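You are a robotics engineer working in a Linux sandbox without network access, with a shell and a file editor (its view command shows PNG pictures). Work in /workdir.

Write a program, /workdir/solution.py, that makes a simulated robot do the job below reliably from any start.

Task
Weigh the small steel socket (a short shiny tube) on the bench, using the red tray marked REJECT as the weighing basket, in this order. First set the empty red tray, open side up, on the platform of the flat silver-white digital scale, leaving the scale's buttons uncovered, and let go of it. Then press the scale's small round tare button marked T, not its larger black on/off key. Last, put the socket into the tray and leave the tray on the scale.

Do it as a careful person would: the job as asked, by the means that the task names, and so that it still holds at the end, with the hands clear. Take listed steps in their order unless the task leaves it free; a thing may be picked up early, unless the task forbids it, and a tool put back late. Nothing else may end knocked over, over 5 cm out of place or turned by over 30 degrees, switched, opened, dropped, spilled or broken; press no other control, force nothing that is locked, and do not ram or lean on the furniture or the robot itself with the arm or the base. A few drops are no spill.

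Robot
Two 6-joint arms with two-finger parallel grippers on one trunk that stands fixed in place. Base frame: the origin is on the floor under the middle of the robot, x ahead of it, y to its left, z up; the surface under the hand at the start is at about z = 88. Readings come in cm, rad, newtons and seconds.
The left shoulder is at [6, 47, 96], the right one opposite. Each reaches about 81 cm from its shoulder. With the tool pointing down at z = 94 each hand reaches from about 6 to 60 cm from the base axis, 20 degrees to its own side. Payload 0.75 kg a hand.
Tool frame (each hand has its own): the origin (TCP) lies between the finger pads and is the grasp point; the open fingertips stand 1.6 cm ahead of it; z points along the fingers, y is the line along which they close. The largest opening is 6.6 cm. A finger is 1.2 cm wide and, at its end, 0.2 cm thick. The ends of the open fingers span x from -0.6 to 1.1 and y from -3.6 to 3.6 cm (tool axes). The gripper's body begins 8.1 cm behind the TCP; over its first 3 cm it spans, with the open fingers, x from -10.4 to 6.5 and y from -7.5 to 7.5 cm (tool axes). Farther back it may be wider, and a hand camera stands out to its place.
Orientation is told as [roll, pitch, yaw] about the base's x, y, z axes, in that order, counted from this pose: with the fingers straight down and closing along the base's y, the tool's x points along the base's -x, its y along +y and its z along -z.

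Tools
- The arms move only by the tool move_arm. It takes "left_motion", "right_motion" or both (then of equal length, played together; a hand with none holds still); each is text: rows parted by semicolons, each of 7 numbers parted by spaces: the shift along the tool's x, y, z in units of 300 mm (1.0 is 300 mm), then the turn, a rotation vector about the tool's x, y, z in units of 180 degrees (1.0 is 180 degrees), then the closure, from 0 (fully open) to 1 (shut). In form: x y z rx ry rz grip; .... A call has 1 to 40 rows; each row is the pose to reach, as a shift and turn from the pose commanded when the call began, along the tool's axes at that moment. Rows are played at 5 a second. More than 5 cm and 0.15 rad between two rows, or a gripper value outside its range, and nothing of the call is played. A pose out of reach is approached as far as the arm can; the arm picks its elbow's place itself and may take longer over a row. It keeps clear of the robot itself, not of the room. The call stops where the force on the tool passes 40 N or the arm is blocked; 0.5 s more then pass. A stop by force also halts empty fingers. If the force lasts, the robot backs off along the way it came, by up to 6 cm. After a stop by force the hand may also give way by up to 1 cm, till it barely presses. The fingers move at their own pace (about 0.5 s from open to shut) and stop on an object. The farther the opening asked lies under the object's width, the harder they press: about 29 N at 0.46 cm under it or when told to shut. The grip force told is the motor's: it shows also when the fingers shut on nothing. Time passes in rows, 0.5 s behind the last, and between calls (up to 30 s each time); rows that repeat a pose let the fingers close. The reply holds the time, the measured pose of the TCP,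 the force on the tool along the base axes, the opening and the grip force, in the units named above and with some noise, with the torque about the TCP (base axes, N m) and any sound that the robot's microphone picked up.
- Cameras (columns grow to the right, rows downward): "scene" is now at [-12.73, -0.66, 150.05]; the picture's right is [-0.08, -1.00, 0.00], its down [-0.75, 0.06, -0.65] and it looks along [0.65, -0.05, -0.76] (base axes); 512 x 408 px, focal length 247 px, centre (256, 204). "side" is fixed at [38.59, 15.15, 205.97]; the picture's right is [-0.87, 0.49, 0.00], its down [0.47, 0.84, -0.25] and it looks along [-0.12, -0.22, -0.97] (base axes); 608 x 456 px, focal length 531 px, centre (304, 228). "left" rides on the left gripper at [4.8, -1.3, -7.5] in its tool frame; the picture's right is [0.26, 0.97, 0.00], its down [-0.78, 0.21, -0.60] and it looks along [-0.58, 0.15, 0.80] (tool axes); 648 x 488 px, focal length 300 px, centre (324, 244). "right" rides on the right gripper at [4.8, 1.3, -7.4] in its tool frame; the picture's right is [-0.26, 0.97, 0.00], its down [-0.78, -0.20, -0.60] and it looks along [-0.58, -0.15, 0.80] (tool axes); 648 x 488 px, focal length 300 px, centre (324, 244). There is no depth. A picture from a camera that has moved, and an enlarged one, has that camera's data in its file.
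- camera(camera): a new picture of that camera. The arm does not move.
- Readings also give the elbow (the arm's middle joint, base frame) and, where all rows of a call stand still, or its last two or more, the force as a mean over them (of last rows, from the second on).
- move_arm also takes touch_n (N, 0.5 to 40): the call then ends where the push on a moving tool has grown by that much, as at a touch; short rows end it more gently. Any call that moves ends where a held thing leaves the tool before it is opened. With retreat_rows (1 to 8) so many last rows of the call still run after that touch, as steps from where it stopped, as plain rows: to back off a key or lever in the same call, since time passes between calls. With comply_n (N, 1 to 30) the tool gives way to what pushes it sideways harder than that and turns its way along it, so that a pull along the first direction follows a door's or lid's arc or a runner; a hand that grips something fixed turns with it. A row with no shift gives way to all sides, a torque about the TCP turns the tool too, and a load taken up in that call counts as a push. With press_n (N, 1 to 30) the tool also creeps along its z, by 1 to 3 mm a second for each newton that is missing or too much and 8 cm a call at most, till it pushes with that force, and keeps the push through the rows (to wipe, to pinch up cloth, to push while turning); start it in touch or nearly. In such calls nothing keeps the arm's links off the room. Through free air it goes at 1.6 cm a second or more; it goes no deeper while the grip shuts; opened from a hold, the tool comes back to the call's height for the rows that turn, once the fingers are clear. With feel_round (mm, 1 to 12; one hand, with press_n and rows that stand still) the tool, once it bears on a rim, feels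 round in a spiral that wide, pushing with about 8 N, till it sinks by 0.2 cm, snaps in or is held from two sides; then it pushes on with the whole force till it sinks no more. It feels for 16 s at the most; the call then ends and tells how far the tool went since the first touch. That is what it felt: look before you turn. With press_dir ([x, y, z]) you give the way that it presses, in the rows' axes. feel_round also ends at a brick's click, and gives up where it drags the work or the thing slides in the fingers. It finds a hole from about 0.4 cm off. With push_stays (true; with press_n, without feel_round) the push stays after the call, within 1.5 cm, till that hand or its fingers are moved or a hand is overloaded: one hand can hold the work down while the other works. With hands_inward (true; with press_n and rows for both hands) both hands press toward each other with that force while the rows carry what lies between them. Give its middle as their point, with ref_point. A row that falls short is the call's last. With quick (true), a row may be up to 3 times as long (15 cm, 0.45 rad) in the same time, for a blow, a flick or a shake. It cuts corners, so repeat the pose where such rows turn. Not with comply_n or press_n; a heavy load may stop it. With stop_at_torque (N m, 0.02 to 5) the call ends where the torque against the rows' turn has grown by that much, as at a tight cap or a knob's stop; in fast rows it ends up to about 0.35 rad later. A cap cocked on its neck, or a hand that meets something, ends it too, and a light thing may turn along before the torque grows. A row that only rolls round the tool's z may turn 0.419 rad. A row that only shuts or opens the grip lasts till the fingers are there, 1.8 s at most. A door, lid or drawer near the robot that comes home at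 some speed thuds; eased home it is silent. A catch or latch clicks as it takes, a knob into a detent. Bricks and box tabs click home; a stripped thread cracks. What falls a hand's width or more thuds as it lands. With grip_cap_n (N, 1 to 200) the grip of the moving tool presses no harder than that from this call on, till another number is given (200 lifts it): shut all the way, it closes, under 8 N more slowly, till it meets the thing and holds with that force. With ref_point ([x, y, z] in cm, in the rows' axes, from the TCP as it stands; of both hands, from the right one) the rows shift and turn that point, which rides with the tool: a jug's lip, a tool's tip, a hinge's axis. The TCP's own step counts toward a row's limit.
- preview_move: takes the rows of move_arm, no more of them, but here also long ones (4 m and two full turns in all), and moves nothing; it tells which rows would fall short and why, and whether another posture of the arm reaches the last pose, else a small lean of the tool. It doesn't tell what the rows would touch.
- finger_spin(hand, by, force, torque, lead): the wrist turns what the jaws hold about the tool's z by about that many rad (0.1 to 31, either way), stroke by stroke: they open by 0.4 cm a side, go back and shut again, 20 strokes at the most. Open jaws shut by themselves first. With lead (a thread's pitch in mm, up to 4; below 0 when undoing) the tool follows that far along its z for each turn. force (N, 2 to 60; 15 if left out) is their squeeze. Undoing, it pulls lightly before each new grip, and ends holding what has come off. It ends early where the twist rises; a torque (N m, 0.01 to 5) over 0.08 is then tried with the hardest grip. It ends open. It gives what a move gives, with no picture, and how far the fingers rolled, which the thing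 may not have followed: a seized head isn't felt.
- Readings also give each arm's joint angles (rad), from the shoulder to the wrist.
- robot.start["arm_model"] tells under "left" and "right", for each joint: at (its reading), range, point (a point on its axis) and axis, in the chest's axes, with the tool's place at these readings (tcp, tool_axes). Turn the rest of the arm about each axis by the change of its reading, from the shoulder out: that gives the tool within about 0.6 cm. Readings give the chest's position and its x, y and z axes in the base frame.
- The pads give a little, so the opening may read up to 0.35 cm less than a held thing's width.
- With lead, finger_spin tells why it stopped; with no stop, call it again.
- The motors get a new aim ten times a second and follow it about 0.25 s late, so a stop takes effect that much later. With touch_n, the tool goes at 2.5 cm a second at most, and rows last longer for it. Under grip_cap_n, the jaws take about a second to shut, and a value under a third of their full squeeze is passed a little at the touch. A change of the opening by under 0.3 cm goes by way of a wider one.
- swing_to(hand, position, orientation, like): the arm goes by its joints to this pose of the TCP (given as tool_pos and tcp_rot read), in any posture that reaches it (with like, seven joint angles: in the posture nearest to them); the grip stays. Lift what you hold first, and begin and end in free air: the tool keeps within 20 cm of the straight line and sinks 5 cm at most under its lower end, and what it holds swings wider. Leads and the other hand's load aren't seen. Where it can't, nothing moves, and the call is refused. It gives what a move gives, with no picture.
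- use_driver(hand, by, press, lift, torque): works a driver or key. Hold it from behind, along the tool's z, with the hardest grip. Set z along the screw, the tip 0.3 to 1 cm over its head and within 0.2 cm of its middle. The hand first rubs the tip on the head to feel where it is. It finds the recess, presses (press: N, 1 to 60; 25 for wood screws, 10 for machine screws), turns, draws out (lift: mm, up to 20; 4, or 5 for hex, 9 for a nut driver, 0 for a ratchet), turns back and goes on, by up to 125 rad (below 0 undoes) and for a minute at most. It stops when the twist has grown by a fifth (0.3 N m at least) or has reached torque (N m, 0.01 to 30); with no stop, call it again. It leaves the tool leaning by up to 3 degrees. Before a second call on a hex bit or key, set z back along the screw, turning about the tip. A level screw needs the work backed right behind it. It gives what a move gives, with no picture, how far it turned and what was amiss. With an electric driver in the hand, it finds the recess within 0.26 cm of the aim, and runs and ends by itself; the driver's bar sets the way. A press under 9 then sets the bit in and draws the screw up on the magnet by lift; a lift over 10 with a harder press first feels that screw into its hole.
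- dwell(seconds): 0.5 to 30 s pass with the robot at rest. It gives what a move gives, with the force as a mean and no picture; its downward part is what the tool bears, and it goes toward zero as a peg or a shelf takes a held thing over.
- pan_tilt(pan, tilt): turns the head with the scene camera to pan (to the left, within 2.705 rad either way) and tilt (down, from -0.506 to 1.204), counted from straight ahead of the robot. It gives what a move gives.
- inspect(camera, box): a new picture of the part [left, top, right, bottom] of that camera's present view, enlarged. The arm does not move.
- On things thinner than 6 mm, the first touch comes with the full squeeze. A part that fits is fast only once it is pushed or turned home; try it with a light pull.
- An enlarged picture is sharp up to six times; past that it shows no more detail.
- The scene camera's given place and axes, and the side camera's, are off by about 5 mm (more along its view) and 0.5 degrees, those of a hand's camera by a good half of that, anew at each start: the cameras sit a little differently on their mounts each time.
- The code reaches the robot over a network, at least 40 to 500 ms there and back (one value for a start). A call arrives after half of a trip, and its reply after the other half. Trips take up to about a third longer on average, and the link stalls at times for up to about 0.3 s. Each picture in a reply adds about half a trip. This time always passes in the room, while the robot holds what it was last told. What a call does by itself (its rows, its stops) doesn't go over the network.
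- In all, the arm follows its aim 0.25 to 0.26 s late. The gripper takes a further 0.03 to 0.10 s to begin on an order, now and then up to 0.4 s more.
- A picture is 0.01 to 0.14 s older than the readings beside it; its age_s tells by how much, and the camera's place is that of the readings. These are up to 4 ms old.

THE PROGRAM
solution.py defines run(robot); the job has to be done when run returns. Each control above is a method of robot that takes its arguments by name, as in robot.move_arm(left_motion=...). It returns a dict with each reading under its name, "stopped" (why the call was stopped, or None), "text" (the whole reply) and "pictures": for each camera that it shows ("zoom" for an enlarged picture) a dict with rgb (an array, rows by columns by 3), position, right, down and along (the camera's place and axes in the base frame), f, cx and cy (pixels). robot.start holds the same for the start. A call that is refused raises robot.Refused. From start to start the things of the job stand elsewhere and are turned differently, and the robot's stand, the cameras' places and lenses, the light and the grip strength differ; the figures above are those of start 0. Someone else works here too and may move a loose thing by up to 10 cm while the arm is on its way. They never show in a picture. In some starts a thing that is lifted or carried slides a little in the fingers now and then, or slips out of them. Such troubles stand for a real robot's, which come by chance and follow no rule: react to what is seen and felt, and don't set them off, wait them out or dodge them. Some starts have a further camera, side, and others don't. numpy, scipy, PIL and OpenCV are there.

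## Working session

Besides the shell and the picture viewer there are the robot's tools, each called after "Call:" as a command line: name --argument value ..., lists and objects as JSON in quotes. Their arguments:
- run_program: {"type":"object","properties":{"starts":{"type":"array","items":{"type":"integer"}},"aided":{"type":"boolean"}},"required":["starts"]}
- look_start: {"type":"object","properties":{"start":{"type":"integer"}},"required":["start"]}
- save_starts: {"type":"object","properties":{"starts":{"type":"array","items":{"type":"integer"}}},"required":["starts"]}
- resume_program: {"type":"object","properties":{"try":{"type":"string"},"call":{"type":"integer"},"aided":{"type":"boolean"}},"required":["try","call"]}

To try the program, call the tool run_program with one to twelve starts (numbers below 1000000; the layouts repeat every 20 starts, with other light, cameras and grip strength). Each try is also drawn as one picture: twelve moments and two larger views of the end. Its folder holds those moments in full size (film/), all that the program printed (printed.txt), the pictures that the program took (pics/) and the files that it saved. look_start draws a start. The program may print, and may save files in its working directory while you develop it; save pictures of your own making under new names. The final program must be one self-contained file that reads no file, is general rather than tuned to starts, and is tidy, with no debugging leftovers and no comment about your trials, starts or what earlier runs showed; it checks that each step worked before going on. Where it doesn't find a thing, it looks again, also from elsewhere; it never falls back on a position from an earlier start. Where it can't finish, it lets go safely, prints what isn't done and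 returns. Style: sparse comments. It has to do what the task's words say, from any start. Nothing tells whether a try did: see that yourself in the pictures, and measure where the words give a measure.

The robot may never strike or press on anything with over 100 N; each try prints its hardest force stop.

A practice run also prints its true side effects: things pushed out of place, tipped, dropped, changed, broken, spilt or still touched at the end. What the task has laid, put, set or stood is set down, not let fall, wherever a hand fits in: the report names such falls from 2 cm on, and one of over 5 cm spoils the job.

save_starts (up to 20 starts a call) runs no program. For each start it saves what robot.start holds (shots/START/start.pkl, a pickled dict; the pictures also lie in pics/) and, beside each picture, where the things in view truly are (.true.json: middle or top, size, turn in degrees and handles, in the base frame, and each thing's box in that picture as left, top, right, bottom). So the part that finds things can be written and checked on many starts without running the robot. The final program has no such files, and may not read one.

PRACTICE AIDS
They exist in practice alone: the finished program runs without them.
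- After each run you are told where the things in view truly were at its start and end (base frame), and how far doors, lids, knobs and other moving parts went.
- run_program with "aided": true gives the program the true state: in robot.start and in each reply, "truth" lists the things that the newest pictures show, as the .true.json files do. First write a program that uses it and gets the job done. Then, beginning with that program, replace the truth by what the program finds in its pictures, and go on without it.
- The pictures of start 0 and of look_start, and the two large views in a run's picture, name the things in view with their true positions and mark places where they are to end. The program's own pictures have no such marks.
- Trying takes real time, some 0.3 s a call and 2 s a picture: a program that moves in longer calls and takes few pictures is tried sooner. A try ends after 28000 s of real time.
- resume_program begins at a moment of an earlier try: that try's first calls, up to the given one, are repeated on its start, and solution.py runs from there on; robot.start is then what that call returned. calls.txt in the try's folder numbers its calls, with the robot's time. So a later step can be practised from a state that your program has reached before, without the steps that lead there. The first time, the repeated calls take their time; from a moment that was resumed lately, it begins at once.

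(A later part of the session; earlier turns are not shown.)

Call:
run_program --starts '[88,89,90,91,92,93,94,95,96,97,98,99]'

```text
start 88: the program ran to its end; ended at 123 s after 101 calls; force stops 0; side effects: none; picture: runs/025_start88/film.png
truly, at the start (base frame, cm): parts tray middle [41.6, 16.3, 90.5], turned 85.0 degrees; parts scale pan top [44.5, -12.5, 89.8], turned -90.0 degrees; parts scale tare button middle [31.6, -20.3, 89.9], slid to -0.0 (shut 0.0, open 0.2); socket middle [47.6, -30.4, 89.4], turned -39.0 degrees; scale power key middle [31.6, -4.7, 90.1], slid to -0.0 (shut 0.0, open 0.3); parts scale middle [42.7, -12.5, 88.9], turned -90.0 degrees; tester reset button middle [62.2, 23.0, 94.4], slid to -0.0 (shut 0.0, open 0.3); leak test button middle [62.2, 28.0, 94.4], slid to -0.0 (shut 0.0, open 0.3); lid latch middle [70.0, 18.8, 101.2], turned to 0.0 degrees (shut 0.0, open 95.0)
truly, at the end (base frame, cm): parts tray middle [46.7, -9.9, 92.3], turned 90.0 degrees; parts scale pan top [44.5, -12.5, 89.8], turned -90.0 degrees; parts scale tare button middle [31.6, -20.3, 89.9], slid to -0.0 (shut 0.0, open 0.2); socket middle [45.0, -12.7, 91.6], turned -78.0 degrees; tester power switch middle [57.4, 44.2, 90.8], turned to 40.0 degrees (shut -40.0, open 40.0)
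truly, parts that move: parts scale tare button slides from 0 (shut) to 2 (open) mm: -0 at the start, -0 to 2 on the way, -0 at the end; scale power key slides from 0 (shut) to 3 (open) mm: -0 at the start, -0 to -0 on the way, -0 at the end; tester reset button slides from 0 (shut) to 3 (open) mm: -0 at the start, -0 to -0 on the way, -0 at the end; leak test button slides from 0 (shut) to 3 (open) mm: -0 at the start, -0 to -0 on the way, -0 at the end; lid latch turns from 0 (shut) to 95 (open) degrees: 0 at the start, 0 to 0 on the way, 0 at the end; tester power switch turns from -40 (shut) to 40 (open) degrees: 40 at the start, 40 to 40 on the way, 40 at the end; leak tester lid turns from 0 (shut) to 100 (open) degrees: -0 at the start, -0 to -0 on the way, -0 at the end; probe plunger slides from 0 (shut) to 60 (open) mm: -0 at the start, -0 to -0 on the way, -0 at the end
Done: the tray is on the scale, the scale was tared and the socket is in the tray.

start 89: the program ran to its end; ended at 135 s after 103 calls; force stops 0; side effects: none; picture: runs/025_start89/film.png
truly, at the start (base frame, cm): parts tray middle [36.9, 14.3, 90.5], turned -1.0 degrees; parts scale pan top [39.5, -17.5, 89.8], turned -90.0 degrees; parts scale tare button middle [26.6, -25.3, 89.9], slid to -0.0 (shut 0.0, open 0.2); socket middle [45.9, -35.9, 89.4], turned -102.0 degrees; scale power key middle [26.6, -9.7, 90.1], slid to -0.0 (shut 0.0, open 0.3); parts scale middle [37.7, -17.5, 88.9], turned -90.0 degrees; tester reset button middle [57.2, 18.0, 94.4], slid to -0.0 (shut 0.0, open 0.3); leak test button middle [57.2, 23.0, 94.4], slid to -0.0 (shut 0.0, open 0.3); lid latch middle [65.0, 13.8, 101.2], turned to 0.0 degrees (shut 0.0, open 95.0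)
truly, at the end (base frame, cm): parts tray middle [41.4, -14.6, 92.3], turned -1.0 degrees; parts scale pan top [39.5, -17.5, 89.8], turned -90.0 degrees; parts scale tare button middle [26.6, -25.3, 89.9], slid to -0.0 (shut 0.0, open 0.2); socket middle [38.8, -19.0, 91.6], turned -131.0 degrees; tester power switch middle [52.4, 39.2, 90.8], turned to 40.0 degrees (shut -40.0, open 40.0); parts scale middle [37.7, -17.5, 88.9], turned -90.0 degrees
truly, parts that move: parts scale tare button slides from 0 (shut) to 2 (open) mm: -0 at the start, -0 to 2 on the way, -0 at the end; scale power key slides from 0 (shut) to 3 (open) mm: -0 at the start, -0 to -0 on the way, -0 at the end; tester reset button slides from 0 (shut) to 3 (open) mm: -0 at the start, -0 to -0 on the way, -0 at the end; leak test button slides from 0 (shut) to 3 (open) mm: -0 at the start, -0 to -0 on the way, -0 at the end; lid latch turns from 0 (shut) to 95 (open) degrees: 0 at the start, 0 to 0 on the way, 0 at the end; tester power switch turns from -40 (shut) to 40 (open) degrees: 40 at the start, 40 to 40 on the way, 40 at the end; leak tester lid turns from 0 (shut) to 100 (open) degrees: -0 at the start, -0 to -0 on the way, -0 at the end; probe plunger slides from 0 (shut) to 60 (open) mm: -0 at the start, -0 to -0 on the way, -0 at the end
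Done: the tray is on the scale, the scale was tared and the socket is in the tray.

start 90: the program ran to its end; ended at 134 s after 119 calls; force stops 0; side effects: none; picture: runs/025_start90/film.png
truly, at the start (base frame, cm): parts tray middle [34.1, 22.6, 90.5], turned -68.0 degrees; parts scale pan top [34.5, -7.5, 89.8], turned -90.0 degrees; parts scale tare button middle [21.6, -15.3, 89.9], slid to -0.0 (shut 0.0, open 0.2); socket middle [39.8, -24.7, 89.4], turned -171.0 degrees; parts scale middle [32.7, -7.5, 88.9], turned -90.0 degrees; scale power key middle [21.6, 0.3, 90.1], slid to -0.0 (shut 0.0, open 0.3); tester reset button middle [52.2, 28.0, 94.4], slid to -0.0 (shut 0.0, open 0.3); lid latch middle [60.0, 23.8, 101.2], turned to 0.0 degrees (shut 0.0, open 95.0); leak test button middle [52.2, 33.0, 94.4], slid to -0.0 (shut 0.0, open 0.3); calibration pallet middle [62.8, -22.5, 95.3], turned -90.0 degrees
truly, at the end (base frame, cm): parts tray middle [36.7, -4.6, 92.3], turned -90.0 degrees; parts scale pan top [34.5, -7.5, 89.8], turned -90.0 degrees; parts scale tare button middle [21.6, -15.3, 89.9], slid to -0.0 (shut 0.0, open 0.2); socket middle [34.8, -8.3, 91.6], turned 175.0 degrees; tester power switch middle [47.4, 49.2, 90.8], turned to 40.0 degrees (shut -40.0, open 40.0); leak test button middle [52.2, 33.0, 94.4], slid to -0.0 (shut 0.0, open 0.3); tester reset button middle [52.2, 28.0, 94.4], slid to -0.0 (shut 0.0, open 0.3); setting block middle [53.0, -73.5, 89.0], turned -94.0 degrees; cast housing middle [62.8, -55.0, 94.7], turned -90.0 degrees
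truly, parts that move: parts scale tare button slides from 0 (shut) to 2 (open) mm: -0 at the start, -0 to 2 on the way, -0 at the end; scale power key slides from 0 (shut) to 3 (open) mm: -0 at the start, -0 to -0 on the way, -0 at the end; tester reset button slides from 0 (shut) to 3 (open) mm: -0 at the start, -0 to -0 on the way, -0 at the end; lid latch turns from 0 (shut) to 95 (open) degrees: 0 at the start, 0 to 0 on the way, 0 at the end; leak test button slides from 0 (shut) to 3 (open) mm: -0 at the start, -0 to -0 on the way, -0 at the end; tester power switch turns from -40 (shut) to 40 (open) degrees: 40 at the start, 40 to 40 on the way, 40 at the end; leak tester lid turns from 0 (shut) to 100 (open) degrees: -0 at the start, -0 to -0 on the way, -0 at the end; probe plunger slides from 0 (shut) to 60 (open) mm: -0 at the start, -0 to -0 on the way, -0 at the end
Done: the tray is on the scale, the scale was tared and the socket is in the tray.

start 91: the program ran to its end; ended at 106 s after 101 calls; force stops 0; side effects: none; picture: runs/025_start91/film.png
truly, at the start (base frame, cm): parts tray middle [36.7, 13.2, 90.5], turned -93.0 degrees; parts scale pan top [39.5, -17.5, 89.8], turned -90.0 degrees; parts scale tare button middle [26.6, -25.3, 89.9], slid to -0.0 (shut 0.0, open 0.2); socket middle [38.3, -32.5, 89.4], turned -149.0 degrees; tester power switch middle [52.4, 39.2, 90.8], turned to 40.0 degrees (shut -40.0, open 40.0); parts scale middle [37.7, -17.5, 88.9], turned -90.0 degrees; leak test button middle [57.2, 23.0, 94.4], slid to -0.0 (shut 0.0, open 0.3); scale power key middle [26.6, -9.7, 90.1], slid to -0.0 (shut 0.0, open 0.3); calibration pallet middle [67.8, -32.5, 95.3], turned -90.0 degrees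; tester reset button middle [57.2, 18.0, 94.4], slid to -0.0 (shut 0.0, open 0.3); lid latch middle [65.0, 13.8, 101.2], turned to 0.0 degrees (shut 0.0, open 95.0); leak tester lid middle [75.9, 27.0, 98.9], turned to -0.0 degrees (shut 0.0, open 100.0)
truly, at the end (base frame, cm): parts tray middle [41.5, -14.7, 92.3], turned -91.0 degrees; parts scale pan top [39.5, -17.5, 89.8], turned -90.0 degrees; parts scale tare button middle [26.6, -25.3, 89.9], slid to -0.0 (shut 0.0, open 0.2); socket middle [38.7, -17.6, 91.6], turned 165.0 degrees; tester power switch middle [52.4, 39.2, 90.8], turned to 40.0 degrees (shut -40.0, open 40.0)
truly, parts that move: parts scale tare button slides from 0 (shut) to 2 (open) mm: -0 at the start, -0 to 2 on the way, -0 at the end; tester power switch turns from -40 (shut) to 40 (open) degrees: 40 at the start, 40 to 40 on the way, 40 at the end; leak test button slides from 0 (shut) to 3 (open) mm: -0 at the start, -0 to -0 on the way, -0 at the end; scale power key slides from 0 (shut) to 3 (open) mm: -0 at the start, -0 to -0 on the way, -0 at the end; tester reset button slides from 0 (shut) to 3 (open) mm: -0 at the start, -0 to -0 on the way, -0 at the end; lid latch turns from 0 (shut) to 95 (open) degrees: 0 at the start, 0 to 0 on the way, 0 at the end; leak tester lid turns from 0 (shut) to 100 (open) degrees: -0 at the start, -0 to -0 on the way, -0 at the end
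Done: the tray is on the scale, the scale was tared and the socket is in the tray.

start 92: the program ran to its end; ended at 141 s after 99 calls; force stops 0; side effects: none; picture: runs/025_start92/film.png
truly, at the start (base frame, cm): parts tray middle [33.8, 20.2, 90.5], turned 109.0 degrees; parts scale pan top [34.5, -12.5, 89.8], turned -90.0 degrees; parts scale tare button middle [21.6, -20.3, 89.9], slid to -0.0 (shut 0.0, open 0.2); socket middle [32.4, -44.6, 89.4], turned -118.0 degrees; tester power switch middle [47.4, 44.2, 90.8], turned to 40.0 degrees (shut -40.0, open 40.0); parts scale middle [32.7, -12.5, 88.9], turned -90.0 degrees; leak test button middle [52.2, 28.0, 94.4], slid to -0.0 (shut 0.0, open 0.3); tester reset button middle [52.2, 23.0, 94.4], slid to -0.0 (shut 0.0, open 0.3); scale power key middle [21.6, -4.7, 90.1], slid to -0.0 (shut 0.0, open 0.3); lid latch middle [60.0, 18.8, 101.2], turned to 0.0 degrees (shut 0.0, open 95.0); leak tester lid middle [70.9, 32.0, 98.9], turned to -0.0 degrees (shut 0.0, open 100.0); calibration pallet middle [62.8, -27.5, 95.3], turned -90.0 degrees
truly, at the end (base frame, cm): parts tray middle [36.4, -9.7, 92.3], turned 90.0 degrees; parts scale pan top [34.5, -12.5, 89.8], turned -90.0 degrees; parts scale tare button middle [21.6, -20.3, 89.9], slid to -0.0 (shut 0.0, open 0.2); socket middle [33.9, -13.8, 91.6], turned -85.0 degrees; tester power switch middle [47.4, 44.2, 90.8], turned to 40.0 degrees (shut -40.0, open 40.0); leak test button middle [52.2, 28.0, 94.4], slid to -0.0 (shut 0.0, open 0.3); cast housing middle [62.8, -60.0, 94.7], turned -90.0 degrees; setting block middle [53.0, -78.5, 89.0], turned -94.0 degrees; tester reset button middle [52.2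, 23.0, 94.4], slid to -0.0 (shut 0.0, open 0.3)
truly, parts that move: parts scale tare button slides from 0 (shut) to 2 (open) mm: -0 at the start, -0 to 2 on the way, -0 at the end; tester power switch turns from -40 (shut) to 40 (open) degrees: 40 at the start, 40 to 40 on the way, 40 at the end; leak test button slides from 0 (shut) to 3 (open) mm: -0 at the start, -0 to -0 on the way, -0 at the end; tester reset button slides from 0 (shut) to 3 (open) mm: -0 at the start, -0 to -0 on the way, -0 at the end; scale power key slides from 0 (shut) to 3 (open) mm: -0 at the start, -0 to -0 on the way, -0 at the end; lid latch turns from 0 (shut) to 95 (open) degrees: 0 at the start, 0 to 0 on the way, 0 at the end; leak tester lid turns from 0 (shut) to 100 (open) degrees: -0 at the start, -0 to -0 on the way, -0 at the end; probe plunger slides from 0 (shut) to 60 (open) mm: -0 at the start, -0 to -0 on the way, -0 at the end
Done: the tray is on the scale, the scale was tared and the socket is in the tray.

start 93: the program ran to its end; ended at 126 s after 104 calls; force stops 0; side effects: none; picture: runs/025_start93/film.png
truly, at the start (base frame, cm): parts tray middle [40.4, 17.5, 90.5], turned -85.0 degrees; parts scale pan top [39.5, -12.5, 89.8], turned -90.0 degrees; parts scale tare button middle [26.6, -20.3, 89.9], slid to -0.0 (shut 0.0, open 0.2); socket middle [50.1, -32.2, 89.4], turned -12.0 degrees; parts scale middle [37.7, -12.5, 88.9], turned -90.0 degrees; scale power key middle [26.6, -4.7, 90.1], slid to -0.0 (shut 0.0, open 0.3); tester reset button middle [57.2, 23.0, 94.4], slid to -0.0 (shut 0.0, open 0.3); leak test button middle [57.2, 28.0, 94.4], slid to -0.0 (shut 0.0, open 0.3); lid latch middle [65.0, 18.8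, 101.2], turned to 0.0 degrees (shut 0.0, open 95.0); calibration pallet middle [67.8, -27.5, 95.3], turned -90.0 degrees
truly, at the end (base frame, cm): parts tray middle [41.8, -9.6, 92.3], turned -89.0 degrees; parts scale pan top [39.5, -12.5, 89.8], turned -90.0 degrees; parts scale tare button middle [26.6, -20.3, 89.9], slid to -0.0 (shut 0.0, open 0.2); socket middle [38.9, -11.4, 91.6], turned 9.0 degrees; tester power switch middle [52.4, 44.2, 90.8], turned to 40.0 degrees (shut -40.0, open 40.0); leak test button middle [57.2, 28.0, 94.4], slid to -0.0 (shut 0.0, open 0.3)
truly, parts that move: parts scale tare button slides from 0 (shut) to 2 (open) mm: -0 at the start, -0 to 2 on the way, -0 at the end; scale power key slides from 0 (shut) to 3 (open) mm: -0 at the start, -0 to -0 on the way, -0 at the end; tester reset button slides from 0 (shut) to 3 (open) mm: -0 at the start, -0 to -0 on the way, -0 at the end; leak test button slides from 0 (shut) to 3 (open) mm: -0 at the start, -0 to -0 on the way, -0 at the end; lid latch turns from 0 (shut) to 95 (open) degrees: 0 at the start, 0 to 0 on the way, 0 at the end; tester power switch turns from -40 (shut) to 40 (open) degrees: 40 at the start, 40 to 40 on the way, 40 at the end; leak tester lid turns from 0 (shut) to 100 (open) degrees: -0 at the start, -0 to -0 on the way, -0 at the end; probe plunger slides from 0 (shut) to 60 (open) mm: -0 at the start, -0 to -0 on the way, -0 at the end
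Done: the tray is on the scale, the scale was tared and the socket is in the tray.

start 94: the program ran to its end; ended at 115 s after 101 calls; force stops 0; side effects: none; picture: runs/025_start94/film.png
truly, at the start (base frame, cm): parts tray middle [36.8, 22.8, 90.5], turned 2.0 degrees; parts scale pan top [39.5, -12.5, 89.8], turned -90.0 degrees; parts scale tare button middle [26.6, -20.3, 89.9], slid to -0.0 (shut 0.0, open 0.2); socket middle [45.7, -35.2, 89.4], turned -135.0 degrees; scale power key middle [26.6, -4.7, 90.1], slid to -0.0 (shut 0.0, open 0.3); parts scale middle [37.7, -12.5, 88.9], turned -90.0 degrees; tester reset button middle [57.2, 23.0, 94.4], slid to -0.0 (shut 0.0, open 0.3); leak test button middle [57.2, 28.0, 94.4], slid to -0.0 (shut 0.0, open 0.3); lid latch middle [65.0, 18.8, 101.2], turned to 0.0 degrees (shut 0.0, open 95.0)
truly, at the end (base frame, cm): parts tray middle [41.6, -9.8, 92.3], turned 0.0 degrees; parts scale pan top [39.5, -12.5, 89.8], turned -90.0 degrees; parts scale tare button middle [26.6, -20.3, 89.9], slid to -0.0 (shut 0.0, open 0.2); socket middle [38.5, -12.9, 91.6], turned -109.0 degrees; tester power switch middle [52.4, 44.2, 90.8], turned to 40.0 degrees (shut -40.0, open 40.0)
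truly, parts that move: parts scale tare button slides from 0 (shut) to 2 (open) mm: -0 at the start, -0 to 2 on the way, -0 at the end; scale power key slides from 0 (shut) to 3 (open) mm: -0 at the start, -0 to -0 on the way, -0 at the end; tester reset button slides from 0 (shut) to 3 (open) mm: -0 at the start, -0 to -0 on the way, -0 at the end; leak test button slides from 0 (shut) to 3 (open) mm: -0 at the start, -0 to -0 on the way, -0 at the end; lid latch turns from 0 (shut) to 95 (open) degrees: 0 at the start, 0 to 0 on the way, 0 at the end; tester power switch turns from -40 (shut) to 40 (open) degrees: 40 at the start, 40 to 40 on the way, 40 at the end; leak tester lid turns from 0 (shut) to 100 (open) degrees: -0 at the start, -0 to -0 on the way, -0 at the end; probe plunger slides from 0 (shut) to 60 (open) mm: -0 at the start, -0 to -0 on the way, -0 at the end
Done: the tray is on the scale, the scale was tared and the socket is in the tray.

start 95: the program ran to its end; ended at 103 s after 101 calls; force stops 0; side effects: none; picture: runs/025_start95/film.png
truly, at the start (base frame, cm): parts tray middle [40.5, 24.1, 90.5], turned 93.0 degrees; parts scale pan top [39.5, -12.5, 89.8], turned -90.0 degrees; parts scale tare button middle [26.6, -20.3, 89.9], slid to -0.0 (shut 0.0, open 0.2); socket middle [29.4, -34.1, 89.4], turned 142.0 degrees; parts scale middle [37.7, -12.5, 88.9], turned -90.0 degrees; scale power key middle [26.6, -4.7, 90.1], slid to -0.0 (shut 0.0, open 0.3); tester reset button middle [57.2, 23.0, 94.4], slid to -0.0 (shut 0.0, open 0.3); leak test button middle [57.2, 28.0, 94.4], slid to -0.0 (shut 0.0, open 0.3); lid latch middle [65.0, 18.8, 101.2], turned to 0.0 degrees (shut 0.0, open 95.0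); calibration pallet middle [67.8, -27.5, 95.3], turned -90.0 degrees
truly, at the end (base frame, cm): parts tray middle [41.6, -9.7, 92.3], turned 90.0 degrees; parts scale pan top [39.5, -12.5, 89.8], turned -90.0 degrees; parts scale tare button middle [26.6, -20.3, 89.9], slid to -0.0 (shut 0.0, open 0.2); socket middle [38.7, -12.3, 91.6], turned -173.0 degrees; tester power switch middle [52.4, 44.2, 90.8], turned to 40.0 degrees (shut -40.0, open 40.0); leak test button middle [57.2, 28.0, 94.4], slid to -0.0 (shut 0.0, open 0.3)
truly, parts that move: parts scale tare button slides from 0 (shut) to 2 (open) mm: -0 at the start, -0 to 2 on the way, -0 at the end; scale power key slides from 0 (shut) to 3 (open) mm: -0 at the start, -0 to -0 on the way, -0 at the end; tester reset button slides from 0 (shut) to 3 (open) mm: -0 at the start, -0 to -0 on the way, -0 at the end; leak test button slides from 0 (shut) to 3 (open) mm: -0 at the start, -0 to -0 on the way, -0 at the end; lid latch turns from 0 (shut) to 95 (open) degrees: 0 at the start, 0 to 0 on the way, 0 at the end; tester power switch turns from -40 (shut) to 40 (open) degrees: 40 at the start, 40 to 40 on the way, 40 at the end; leak tester lid turns from 0 (shut) to 100 (open) degrees: -0 at the start, -0 to -0 on the way, -0 at the end
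Done: the tray is on the scale, the scale was tared and the socket is in the tray.

start 96: the program ran to its end; ended at 115 s after 114 calls; force stops 0; side effects: none; picture: runs/025_start96/film.png
truly, at the start (base frame, cm): parts tray middle [33.6, 19.0, 90.5], turned -82.0 degrees; parts scale pan top [34.5, -12.5, 89.8], turned -90.0 degrees; parts scale tare button middle [21.6, -20.3, 89.9], slid to -0.0 (shut 0.0, open 0.2); socket middle [24.2, -43.5, 89.4], turned -55.0 degrees; scale power key middle [21.6, -4.7, 90.1], slid to -0.0 (shut 0.0, open 0.3); parts scale middle [32.7, -12.5, 88.9], turned -90.0 degrees; tester reset button middle [52.2, 23.0, 94.4], slid to -0.0 (shut 0.0, open 0.3); lid latch middle [60.0, 18.8, 101.2], turned to 0.0 degrees (shut 0.0, open 95.0); leak test button middle [52.2, 28.0, 94.4], slid to -0.0 (shut 0.0, open 0.3); calibration pallet middle [62.8, -27.5, 95.3], turned -90.0 degrees
truly, at the end (base frame, cm): parts tray middle [36.7, -9.4, 92.3], turned -90.0 degrees; parts scale pan top [34.5, -12.5, 89.8], turned -90.0 degrees; parts scale tare button middle [21.6, -20.3, 89.9], slid to -0.0 (shut 0.0, open 0.2); socket middle [34.6, -11.5, 91.6], turned -9.0 degrees; tester power switch middle [47.4, 44.2, 90.8], turned to 40.0 degrees (shut -40.0, open 40.0); leak test button middle [52.2, 28.0, 94.4], slid to -0.0 (shut 0.0, open 0.3); cast housing middle [62.8, -60.0, 94.7], turned -90.0 degrees; setting block middle [53.0, -78.5, 89.0], turned -94.0 degrees; tester reset button middle [52.2, 23.0, 94.4], slid to -0.0 (shut 0.0, open 0.3)
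truly, parts that move: parts scale tare button slides from 0 (shut) to 2 (open) mm: -0 at the start, -0 to 1.7 on the way, -0 at the end; scale power key slides from 0 (shut) to 3 (open) mm: -0 at the start, -0 to -0 on the way, -0 at the end; tester reset button slides from 0 (shut) to 3 (open) mm: -0 at the start, -0 to -0 on the way, -0 at the end; lid latch turns from 0 (shut) to 95 (open) degrees: 0 at the start, 0 to 0 on the way, 0 at the end; leak test button slides from 0 (shut) to 3 (open) mm: -0 at the start, -0 to -0 on the way, -0 at the end; tester power switch turns from -40 (shut) to 40 (open) degrees: 40 at the start, 40 to 40 on the way, 40 at the end; leak tester lid turns from 0 (shut) to 100 (open) degrees: -0 at the start, -0 to -0 on the way, -0 at the end
Done: the tray is on the scale, the scale was tared and the socket is in the tray.

start 97: the program ran to its end; ended at 147 s after 114 calls; force stops 0; side effects: none; picture: runs/025_start97/film.png
truly, at the start (base frame, cm): parts tray middle [37.5, 25.5, 90.5], turned 179.0 degrees; parts scale pan top [39.5, -7.5, 89.8], turned -90.0 degrees; parts scale tare button middle [26.6, -15.3, 89.9], slid to -0.0 (shut 0.0, open 0.2); socket middle [43.9, -34.3, 89.4], turned -152.0 degrees; scale power key middle [26.6, 0.3, 90.1], slid to -0.0 (shut 0.0, open 0.3); parts scale middle [37.7, -7.5, 88.9], turned -90.0 degrees; tester reset button middle [57.2, 28.0, 94.4], slid to -0.0 (shut 0.0, open 0.3); leak test button middle [57.2, 33.0, 94.4], slid to -0.0 (shut 0.0, open 0.3); lid latch middle [65.0, 23.8, 101.2], turned to 0.0 degrees (shut 0.0, open 95.0); calibration pallet middle [67.8, -22.5, 95.3], turned -90.0 degrees
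truly, at the end (base frame, cm): parts tray middle [41.7, -4.8, 92.3], turned -180.0 degrees; parts scale pan top [39.5, -7.5, 89.8], turned -90.0 degrees; parts scale tare button middle [26.6, -15.3, 89.9], slid to -0.0 (shut 0.0, open 0.2); socket middle [39.3, -7.5, 91.6], turned -115.0 degrees; tester power switch middle [52.4, 49.2, 90.8], turned to 40.0 degrees (shut -40.0, open 40.0); leak test button middle [57.2, 33.0, 94.4], slid to -0.0 (shut 0.0, open 0.3); setting block middle [58.0, -73.5, 89.0], turned -94.0 degrees; tester reset button middle [57.2, 28.0, 94.4], slid to -0.0 (shut 0.0, open 0.3)
truly, parts that move: parts scale tare button slides from 0 (shut) to 2 (open) mm: -0 at the start, -0 to 2 on the way, -0 at the end; scale power key slides from 0 (shut) to 3 (open) mm: -0 at the start, -0 to -0 on the way, -0 at the end; tester reset button slides from 0 (shut) to 3 (open) mm: -0 at the start, -0 to -0 on the way, -0 at the end; leak test button slides from 0 (shut) to 3 (open) mm: -0 at the start, -0 to -0 on the way, -0 at the end; lid latch turns from 0 (shut) to 95 (open) degrees: 0 at the start, 0 to 0 on the way, 0 at the end; tester power switch turns from -40 (shut) to 40 (open) degrees: 40 at the start, 40 to 40 on the way, 40 at the end; leak tester lid turns from 0 (shut) to 100 (open) degrees: -0 at the start, -0 to -0 on the way, -0 at the end; probe plunger slides from 0 (shut) to 60 (open) mm: -0 at the start, -0 to -0 on the way, -0 at the end
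Done: the tray is on the scale, the scale was tared and the socket is in the tray.

start 98: the program ran to its end; ended at 118 s after 116 calls; force stops 0; side effects: none; picture: runs/025_start98/film.png
truly, at the start (base frame, cm): parts tray middle [38.6, 27.6, 90.5], turned -93.0 degrees; parts scale pan top [39.5, -7.5, 89.8], turned -90.0 degrees; parts scale tare button middle [26.6, -15.3, 89.9], slid to -0.0 (shut 0.0, open 0.2); socket middle [39.2, -44.5, 89.4], turned -70.0 degrees; parts scale middle [37.7, -7.5, 88.9], turned -90.0 degrees; scale power key middle [26.6, 0.3, 90.1], slid to -0.0 (shut 0.0, open 0.3); tester reset button middle [57.2, 28.0, 94.4], slid to -0.0 (shut 0.0, open 0.3); lid latch middle [65.0, 23.8, 101.2], turned to 0.0 degrees (shut 0.0, open 95.0); leak test button middle [57.2, 33.0, 94.4], slid to -0.0 (shut 0.0, open 0.3); calibration pallet middle [67.8, -22.5, 95.3], turned -90.0 degrees
truly, at the end (base frame, cm): parts tray middle [41.6, -4.9, 92.3], turned -91.0 degrees; parts scale pan top [39.5, -7.5, 89.8], turned -90.0 degrees; parts scale tare button middle [26.6, -15.3, 89.9], slid to -0.0 (shut 0.0, open 0.2); socket middle [38.9, -6.9, 91.6], turned -39.0 degrees; tester power switch middle [52.4, 49.2, 90.8], turned to 40.0 degrees (shut -40.0, open 40.0); leak test button middle [57.2, 33.0, 94.4], slid to -0.0 (shut 0.0, open 0.3); setting block middle [58.0, -73.5, 89.0], turned -94.0 degrees
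truly, parts that move: parts scale tare button slides from 0 (shut) to 2 (open) mm: -0 at the start, -0 to 2 on the way, -0 at the end; scale power key slides from 0 (shut) to 3 (open) mm: -0 at the start, -0 to -0 on the way, -0 at the end; tester reset button slides from 0 (shut) to 3 (open) mm: -0 at the start, -0 to -0 on the way, -0 at the end; lid latch turns from 0 (shut) to 95 (open) degrees: 0 at the start, 0 to 0 on the way, 0 at the end; leak test button slides from 0 (shut) to 3 (open) mm: -0 at the start, -0 to -0 on the way, -0 at the end; tester power switch turns from -40 (shut) to 40 (open) degrees: 40 at the start, 40 to 40 on the way, 40 at the end; leak tester lid turns from 0 (shut) to 100 (open) degrees: -0 at the start, -0 to -0 on the way, -0 at the end; probe plunger slides from 0 (shut) to 60 (open) mm: -0 at the start, -0 to -0 on the way, -0 at the end
Done: the tray is on the scale, the scale was tared and the socket is in the tray.

start 99: the program ran to its end; ended at 101 s after 101 calls; force stops 0; side effects: none; picture: runs/025_start99/film.png
truly, at the start (base frame, cm): parts tray middle [37.3, 22.9, 90.5], turned -3.0 degrees; parts scale pan top [39.5, -12.5, 89.8], turned -90.0 degrees; parts scale tare button middle [26.6, -20.3, 89.9], slid to -0.0 (shut 0.0, open 0.2); socket middle [37.4, -46.1, 89.4], turned -116.0 degrees; scale power key middle [26.6, -4.7, 90.1], slid to -0.0 (shut 0.0, open 0.3); parts scale middle [37.7, -12.5, 88.9], turned -90.0 degrees; tester reset button middle [57.2, 23.0, 94.4], slid to -0.0 (shut 0.0, open 0.3); lid latch middle [65.0, 18.8, 101.2], turned to 0.0 degrees (shut 0.0, open 95.0); leak test button middle [57.2, 28.0, 94.4], slid to -0.0 (shut 0.0, open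 0.3); calibration pallet middle [67.8, -27.5, 95.3], turned -90.0 degrees
truly, at the end (base frame, cm): parts tray middle [41.6, -9.6, 92.3], turned 0.0 degrees; parts scale pan top [39.5, -12.5, 89.8], turned -90.0 degrees; parts scale tare button middle [26.6, -20.3, 89.9], slid to -0.0 (shut 0.0, open 0.2); socket middle [39.3, -11.6, 91.6], turned -89.0 degrees; tester power switch middle [52.4, 44.2, 90.8], turned to 40.0 degrees (shut -40.0, open 40.0)
truly, parts that move: parts scale tare button slides from 0 (shut) to 2 (open) mm: -0 at the start, -0 to 2 on the way, -0 at the end; scale power key slides from 0 (shut) to 3 (open) mm: -0 at the start, -0 to -0 on the way, -0 at the end; tester reset button slides from 0 (shut) to 3 (open) mm: -0 at the start, -0 to -0 on the way, -0 at the end; lid latch turns from 0 (shut) to 95 (open) degrees: 0 at the start, 0 to 0 on the way, 0 at the end; leak test button slides from 0 (shut) to 3 (open) mm: -0 at the start, -0 to -0 on the way, -0 at the end; tester power switch turns from -40 (shut) to 40 (open) degrees: 40 at the start, 40 to 40 on the way, 40 at the end; leak tester lid turns from 0 (shut) to 100 (open) degrees: -0 at the start, -0 to -0 on the way, -0 at the end; probe plunger slides from 0 (shut) to 60 (open) mm: -0 at the start, -0 to -0 on the way, -0 at the end
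Done: the tray is on the scale, the scale was tared and the socket is in the tray.
```

```bash
cd /workdir; md5sum solution.py final_v4.py; ls runs | grep '^025'; for k in 90 96 97 98 88; do echo "== $k"; awk '{printf "%s", substr($4,1,1)}' runs/025_start$k/calls.txt; echo; cat runs/025_start$k/printed.txt; done
```

```text
79eb2cb4ae8a3c20263b3920dc6ba0e3  solution.py
79eb2cb4ae8a3c20263b3920dc6ba0e3  final_v4.py
025_start88
025_start89
025_start90
025_start91
025_start92
025_start93
025_start94
025_start95
025_start96
025_start97
025_start98
025_start99
== 90
msmspccccicicimmicmicmimimimimimiimimimmmscicimmcimcimcimmmmmsciciiiiiiiimmcimcimmsciciiiimmcimcimcimcimmmmimmmmmscicii
Done: the tray is on the scale, the scale was tared and the socket is in the tray.
== 96
msmspccccicicimmicmimmscicimmicmicmimimimimimiimimimimmmscicimmcimcimcimmmmmsciciiiiimmcimcimcimcimmmmimmmmmscicii
Done: the tray is on the scale, the scale was tared and the socket is in the tray.
== 97
msmspccccicicimmicmimmscicimmicmicmimimimimimiimimimmmscicimmcimcimcimmmmmsciciiiiiiimmcimcimcimcimmmmimmmmmscicii
Done: the tray is on the scale, the scale was tared and the socket is in the tray.
== 98
msmspccccicicimmicmicmimimimimimiimimimmmscicimmcimcimcimmmmmsciciiiiimmcimcimmsciciiiimmcimcimcimcimmmmimmmmmscicii
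Done: the tray is on the scale, the scale was tared and the socket is in the tray.
== 88
msmspccccicicimmicmicmimimimimimiimimimmmscicimmcimcimcimmmmmsciciiiiiiimmcimcimcimcimmmmimmmmmscicii
Done: the tray is on the scale, the scale was tared and the socket is in the tray.
```

```bash
cd /workdir; cat t18.py; cat mp.py; wc -l solution.py
```

```text
import sys,json,glob,os
from core import *
from PIL import Image
for run in sys.argv[1:]:
    out=[]; last=None
    for f in sorted(glob.glob(f'runs/{run}/pics/*_zoom.json')):
        d=json.load(open(f))
        if d['position'][2]<140: continue
        d['rgb']=np.array(Image.open(f[:-4]+'png').convert('RGB')); p=Picture(d)
        try: g=spot_tray(p); tr=g and fit_tray(p,g)
        except Exception: tr=None
        if tr and (last is None or np.abs(tr.pos-last).max()>0.25):
            last=tr.pos; out.append(f'{os.path.basename(f)[:3]}:{tr.pos[0]:.1f},{tr.pos[1]:.1f},{tr.pos[2]:.1f}/{np.degrees(tr.yaw):.0f}')
    print(run,' '.join(out))
import sys
from PIL import Image, ImageDraw
cols,w=int(sys.argv[1]),int(sys.argv[2]); ims=[]
for a in sys.argv[3:]:
    run,tags=a.split(':')
    for t in tags.split(','): ims.append((run+' '+t,Image.open(f'runs/{run}/pics/{t}.png').convert('RGB')))
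h=int(w*0.8); im=Image.new('RGB',(w*cols,h*((len(ims)+cols-1)//cols)))
for k,(n,a) in enumerate(ims):
    s=min(w/a.width,h/a.height); a=a.resize((int(a.width*s),int(a.height*s)),Image.LANCZOS)
    ImageDraw.Draw(a).text((3,3),n,fill=(255,255,0)); im.paste(a,(w*(k%cols),h*(k//cols)))
im.save('pics/m.png')
1146 solution.py
```

```bash
cd /workdir; OMP_NUM_THREADS=1 python3 t18.py 025_start90 025_start96 025_start97 025_start98; ls runs/025_start90 runs/025_start90/pics | head -120; cat runs/025_start90/calls.txt | cut -c1-140 | sed -n 58,100p
```

```text
025_start90 011:34.2,22.0,92.3/22 028:34.1,22.3,92.3/22 030:33.5,22.4,94.4/25 032:33.5,22.3,96.9/25 035:35.0,11.9,97.1/0 037:36.8,-5.5,95.7/-1 043:36.7,-5.4,94.3/0
025_start96 011:33.8,20.4,92.2/9 018:33.9,21.2,92.3/9 022:34.2,23.4,92.3/10 045:33.4,23.1,93.7/12 047:33.4,23.2,96.4/12 050:35.3,9.1,96.3/1 052:37.7,-8.7,94.8/1 056:37.3,-8.7,94.1/1 058:37.3,-8.5,94.3/1 060:37.1,-8.2,94.2/1
025_start97 011:38.0,26.0,93.2/-2 022:39.3,20.5,93.2/-2 046:38.1,20.4,96.0/-1 048:38.1,20.3,97.5/-1 051:40.2,12.7,97.9/-1 054:42.1,-4.7,96.6/0 057:42.1,-4.8,96.2/-0 060:42.1,-4.5,95.0/-0
025_start98 011:38.8,28.3,93.1/-3 027:38.7,27.6,93.1/-3 030:37.0,27.7,95.3/-4 032:37.0,27.7,97.3/-3 035:40.3,12.7,98.2/0 037:42.4,-4.4,96.7/1 041:42.0,-4.5,96.4/0 043:42.0,-4.3,95.2/-0
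runs/025_start90:
calls.txt
film
film.png
pics
printed.txt
solution.py

runs/025_start90/pics:
000_left.json
000_left.png
000_right.json
000_right.png
000_scene.json
000_scene.png
000_side.json
000_side.png
007_scene.json
007_scene.png
008_left.json
008_left.png
009_right.json
009_right.png
010_scene.json
010_scene.png
011_zoom.json
011_zoom.png
012_scene.json
012_scene.png
013_zoom.json
013_zoom.png
014_scene.json
014_scene.png
015_zoom.json
015_zoom.png
018_zoom.json
018_zoom.png
019_left.json
019_left.png
022_zoom.json
022_zoom.png
023_left.json
023_left.png
025_zoom.json
025_zoom.png
028_zoom.json
028_zoom.png
030_zoom.json
030_zoom.png
032_zoom.json
032_zoom.png
035_zoom.json
035_zoom.png
037_zoom.json
037_zoom.png
038_zoom.json
038_zoom.png
041_zoom.json
041_zoom.png
043_zoom.json
043_zoom.png
050_scene.json
050_scene.png
051_zoom.json
051_zoom.png
052_scene.json
052_scene.png
053_zoom.json
053_zoom.png
057_right.json
057_right.png
058_zoom.json
058_zoom.png
060_right.json
060_right.png
061_zoom.json
061_zoom.png
063_right.json
063_right.png
064_zoom.json
064_zoom.png
073_scene.json
073_scene.png
074_zoom.json
074_zoom.png
075_scene.json
075_scene.png
076_zoom.json
076_zoom.png
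077_zoom.json
077_zoom.png
078_zoom.json
078_zoom.png
079_zoom.json
079_zoom.png
080_zoom.json
080_zoom.png
082_zoom.json
082_zoom.png
083_zoom.json
083_zoom.png
084_zoom.json
084_zoom.png
088_right.json
088_right.png
089_zoom.json
089_zoom.png
091_right.json
091_right.png
092_zoom.json
092_zoom.png
097_scene.json
097_scene.png
098_zoom.json
098_zoom.png
099_scene.json
099_scene.png
100_zoom.json
100_zoom.png
101_zoom.json
58 63.6 s move_arm
59 65.7 s move_arm
60 66.9 s move_arm
61 70.4 s move_arm
62 71.3 s swing_to
63 71.5 s camera
64 71.7 s inspect
65 72.1 s camera
66 72.4 s inspect
67 72.8 s inspect
68 75.6 s inspect
69 76.4 s inspect
70 77.2 s inspect
71 77.9 s inspect
72 78.7 s inspect
73 79.4 s inspect
74 83.3 s move_arm
75 84.4 s move_arm
76 84.6 s camera
77 84.8 s inspect
78 86.6 s move_arm
79 86.8 s camera
80 87.0 s inspect
81 89.3 s move_arm
82 93.2 s move_arm
83 94.1 s swing_to
84 94.3 s camera
85 94.5 s inspect
86 94.8 s camera
87 95.1 s inspect
88 95.6 s inspect
89 98.4 s inspect
90 98.8 s inspect
91 103.6 s move_arm
92 104.7 s move_arm
93 104.8 s camera
94 105.1 s inspect
95 107.0 s move_arm
96 107.2 s camera
97 107.4 s inspect
98 108.6 s move_arm
99 108.8 s camera
100 109.0 s inspect
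```

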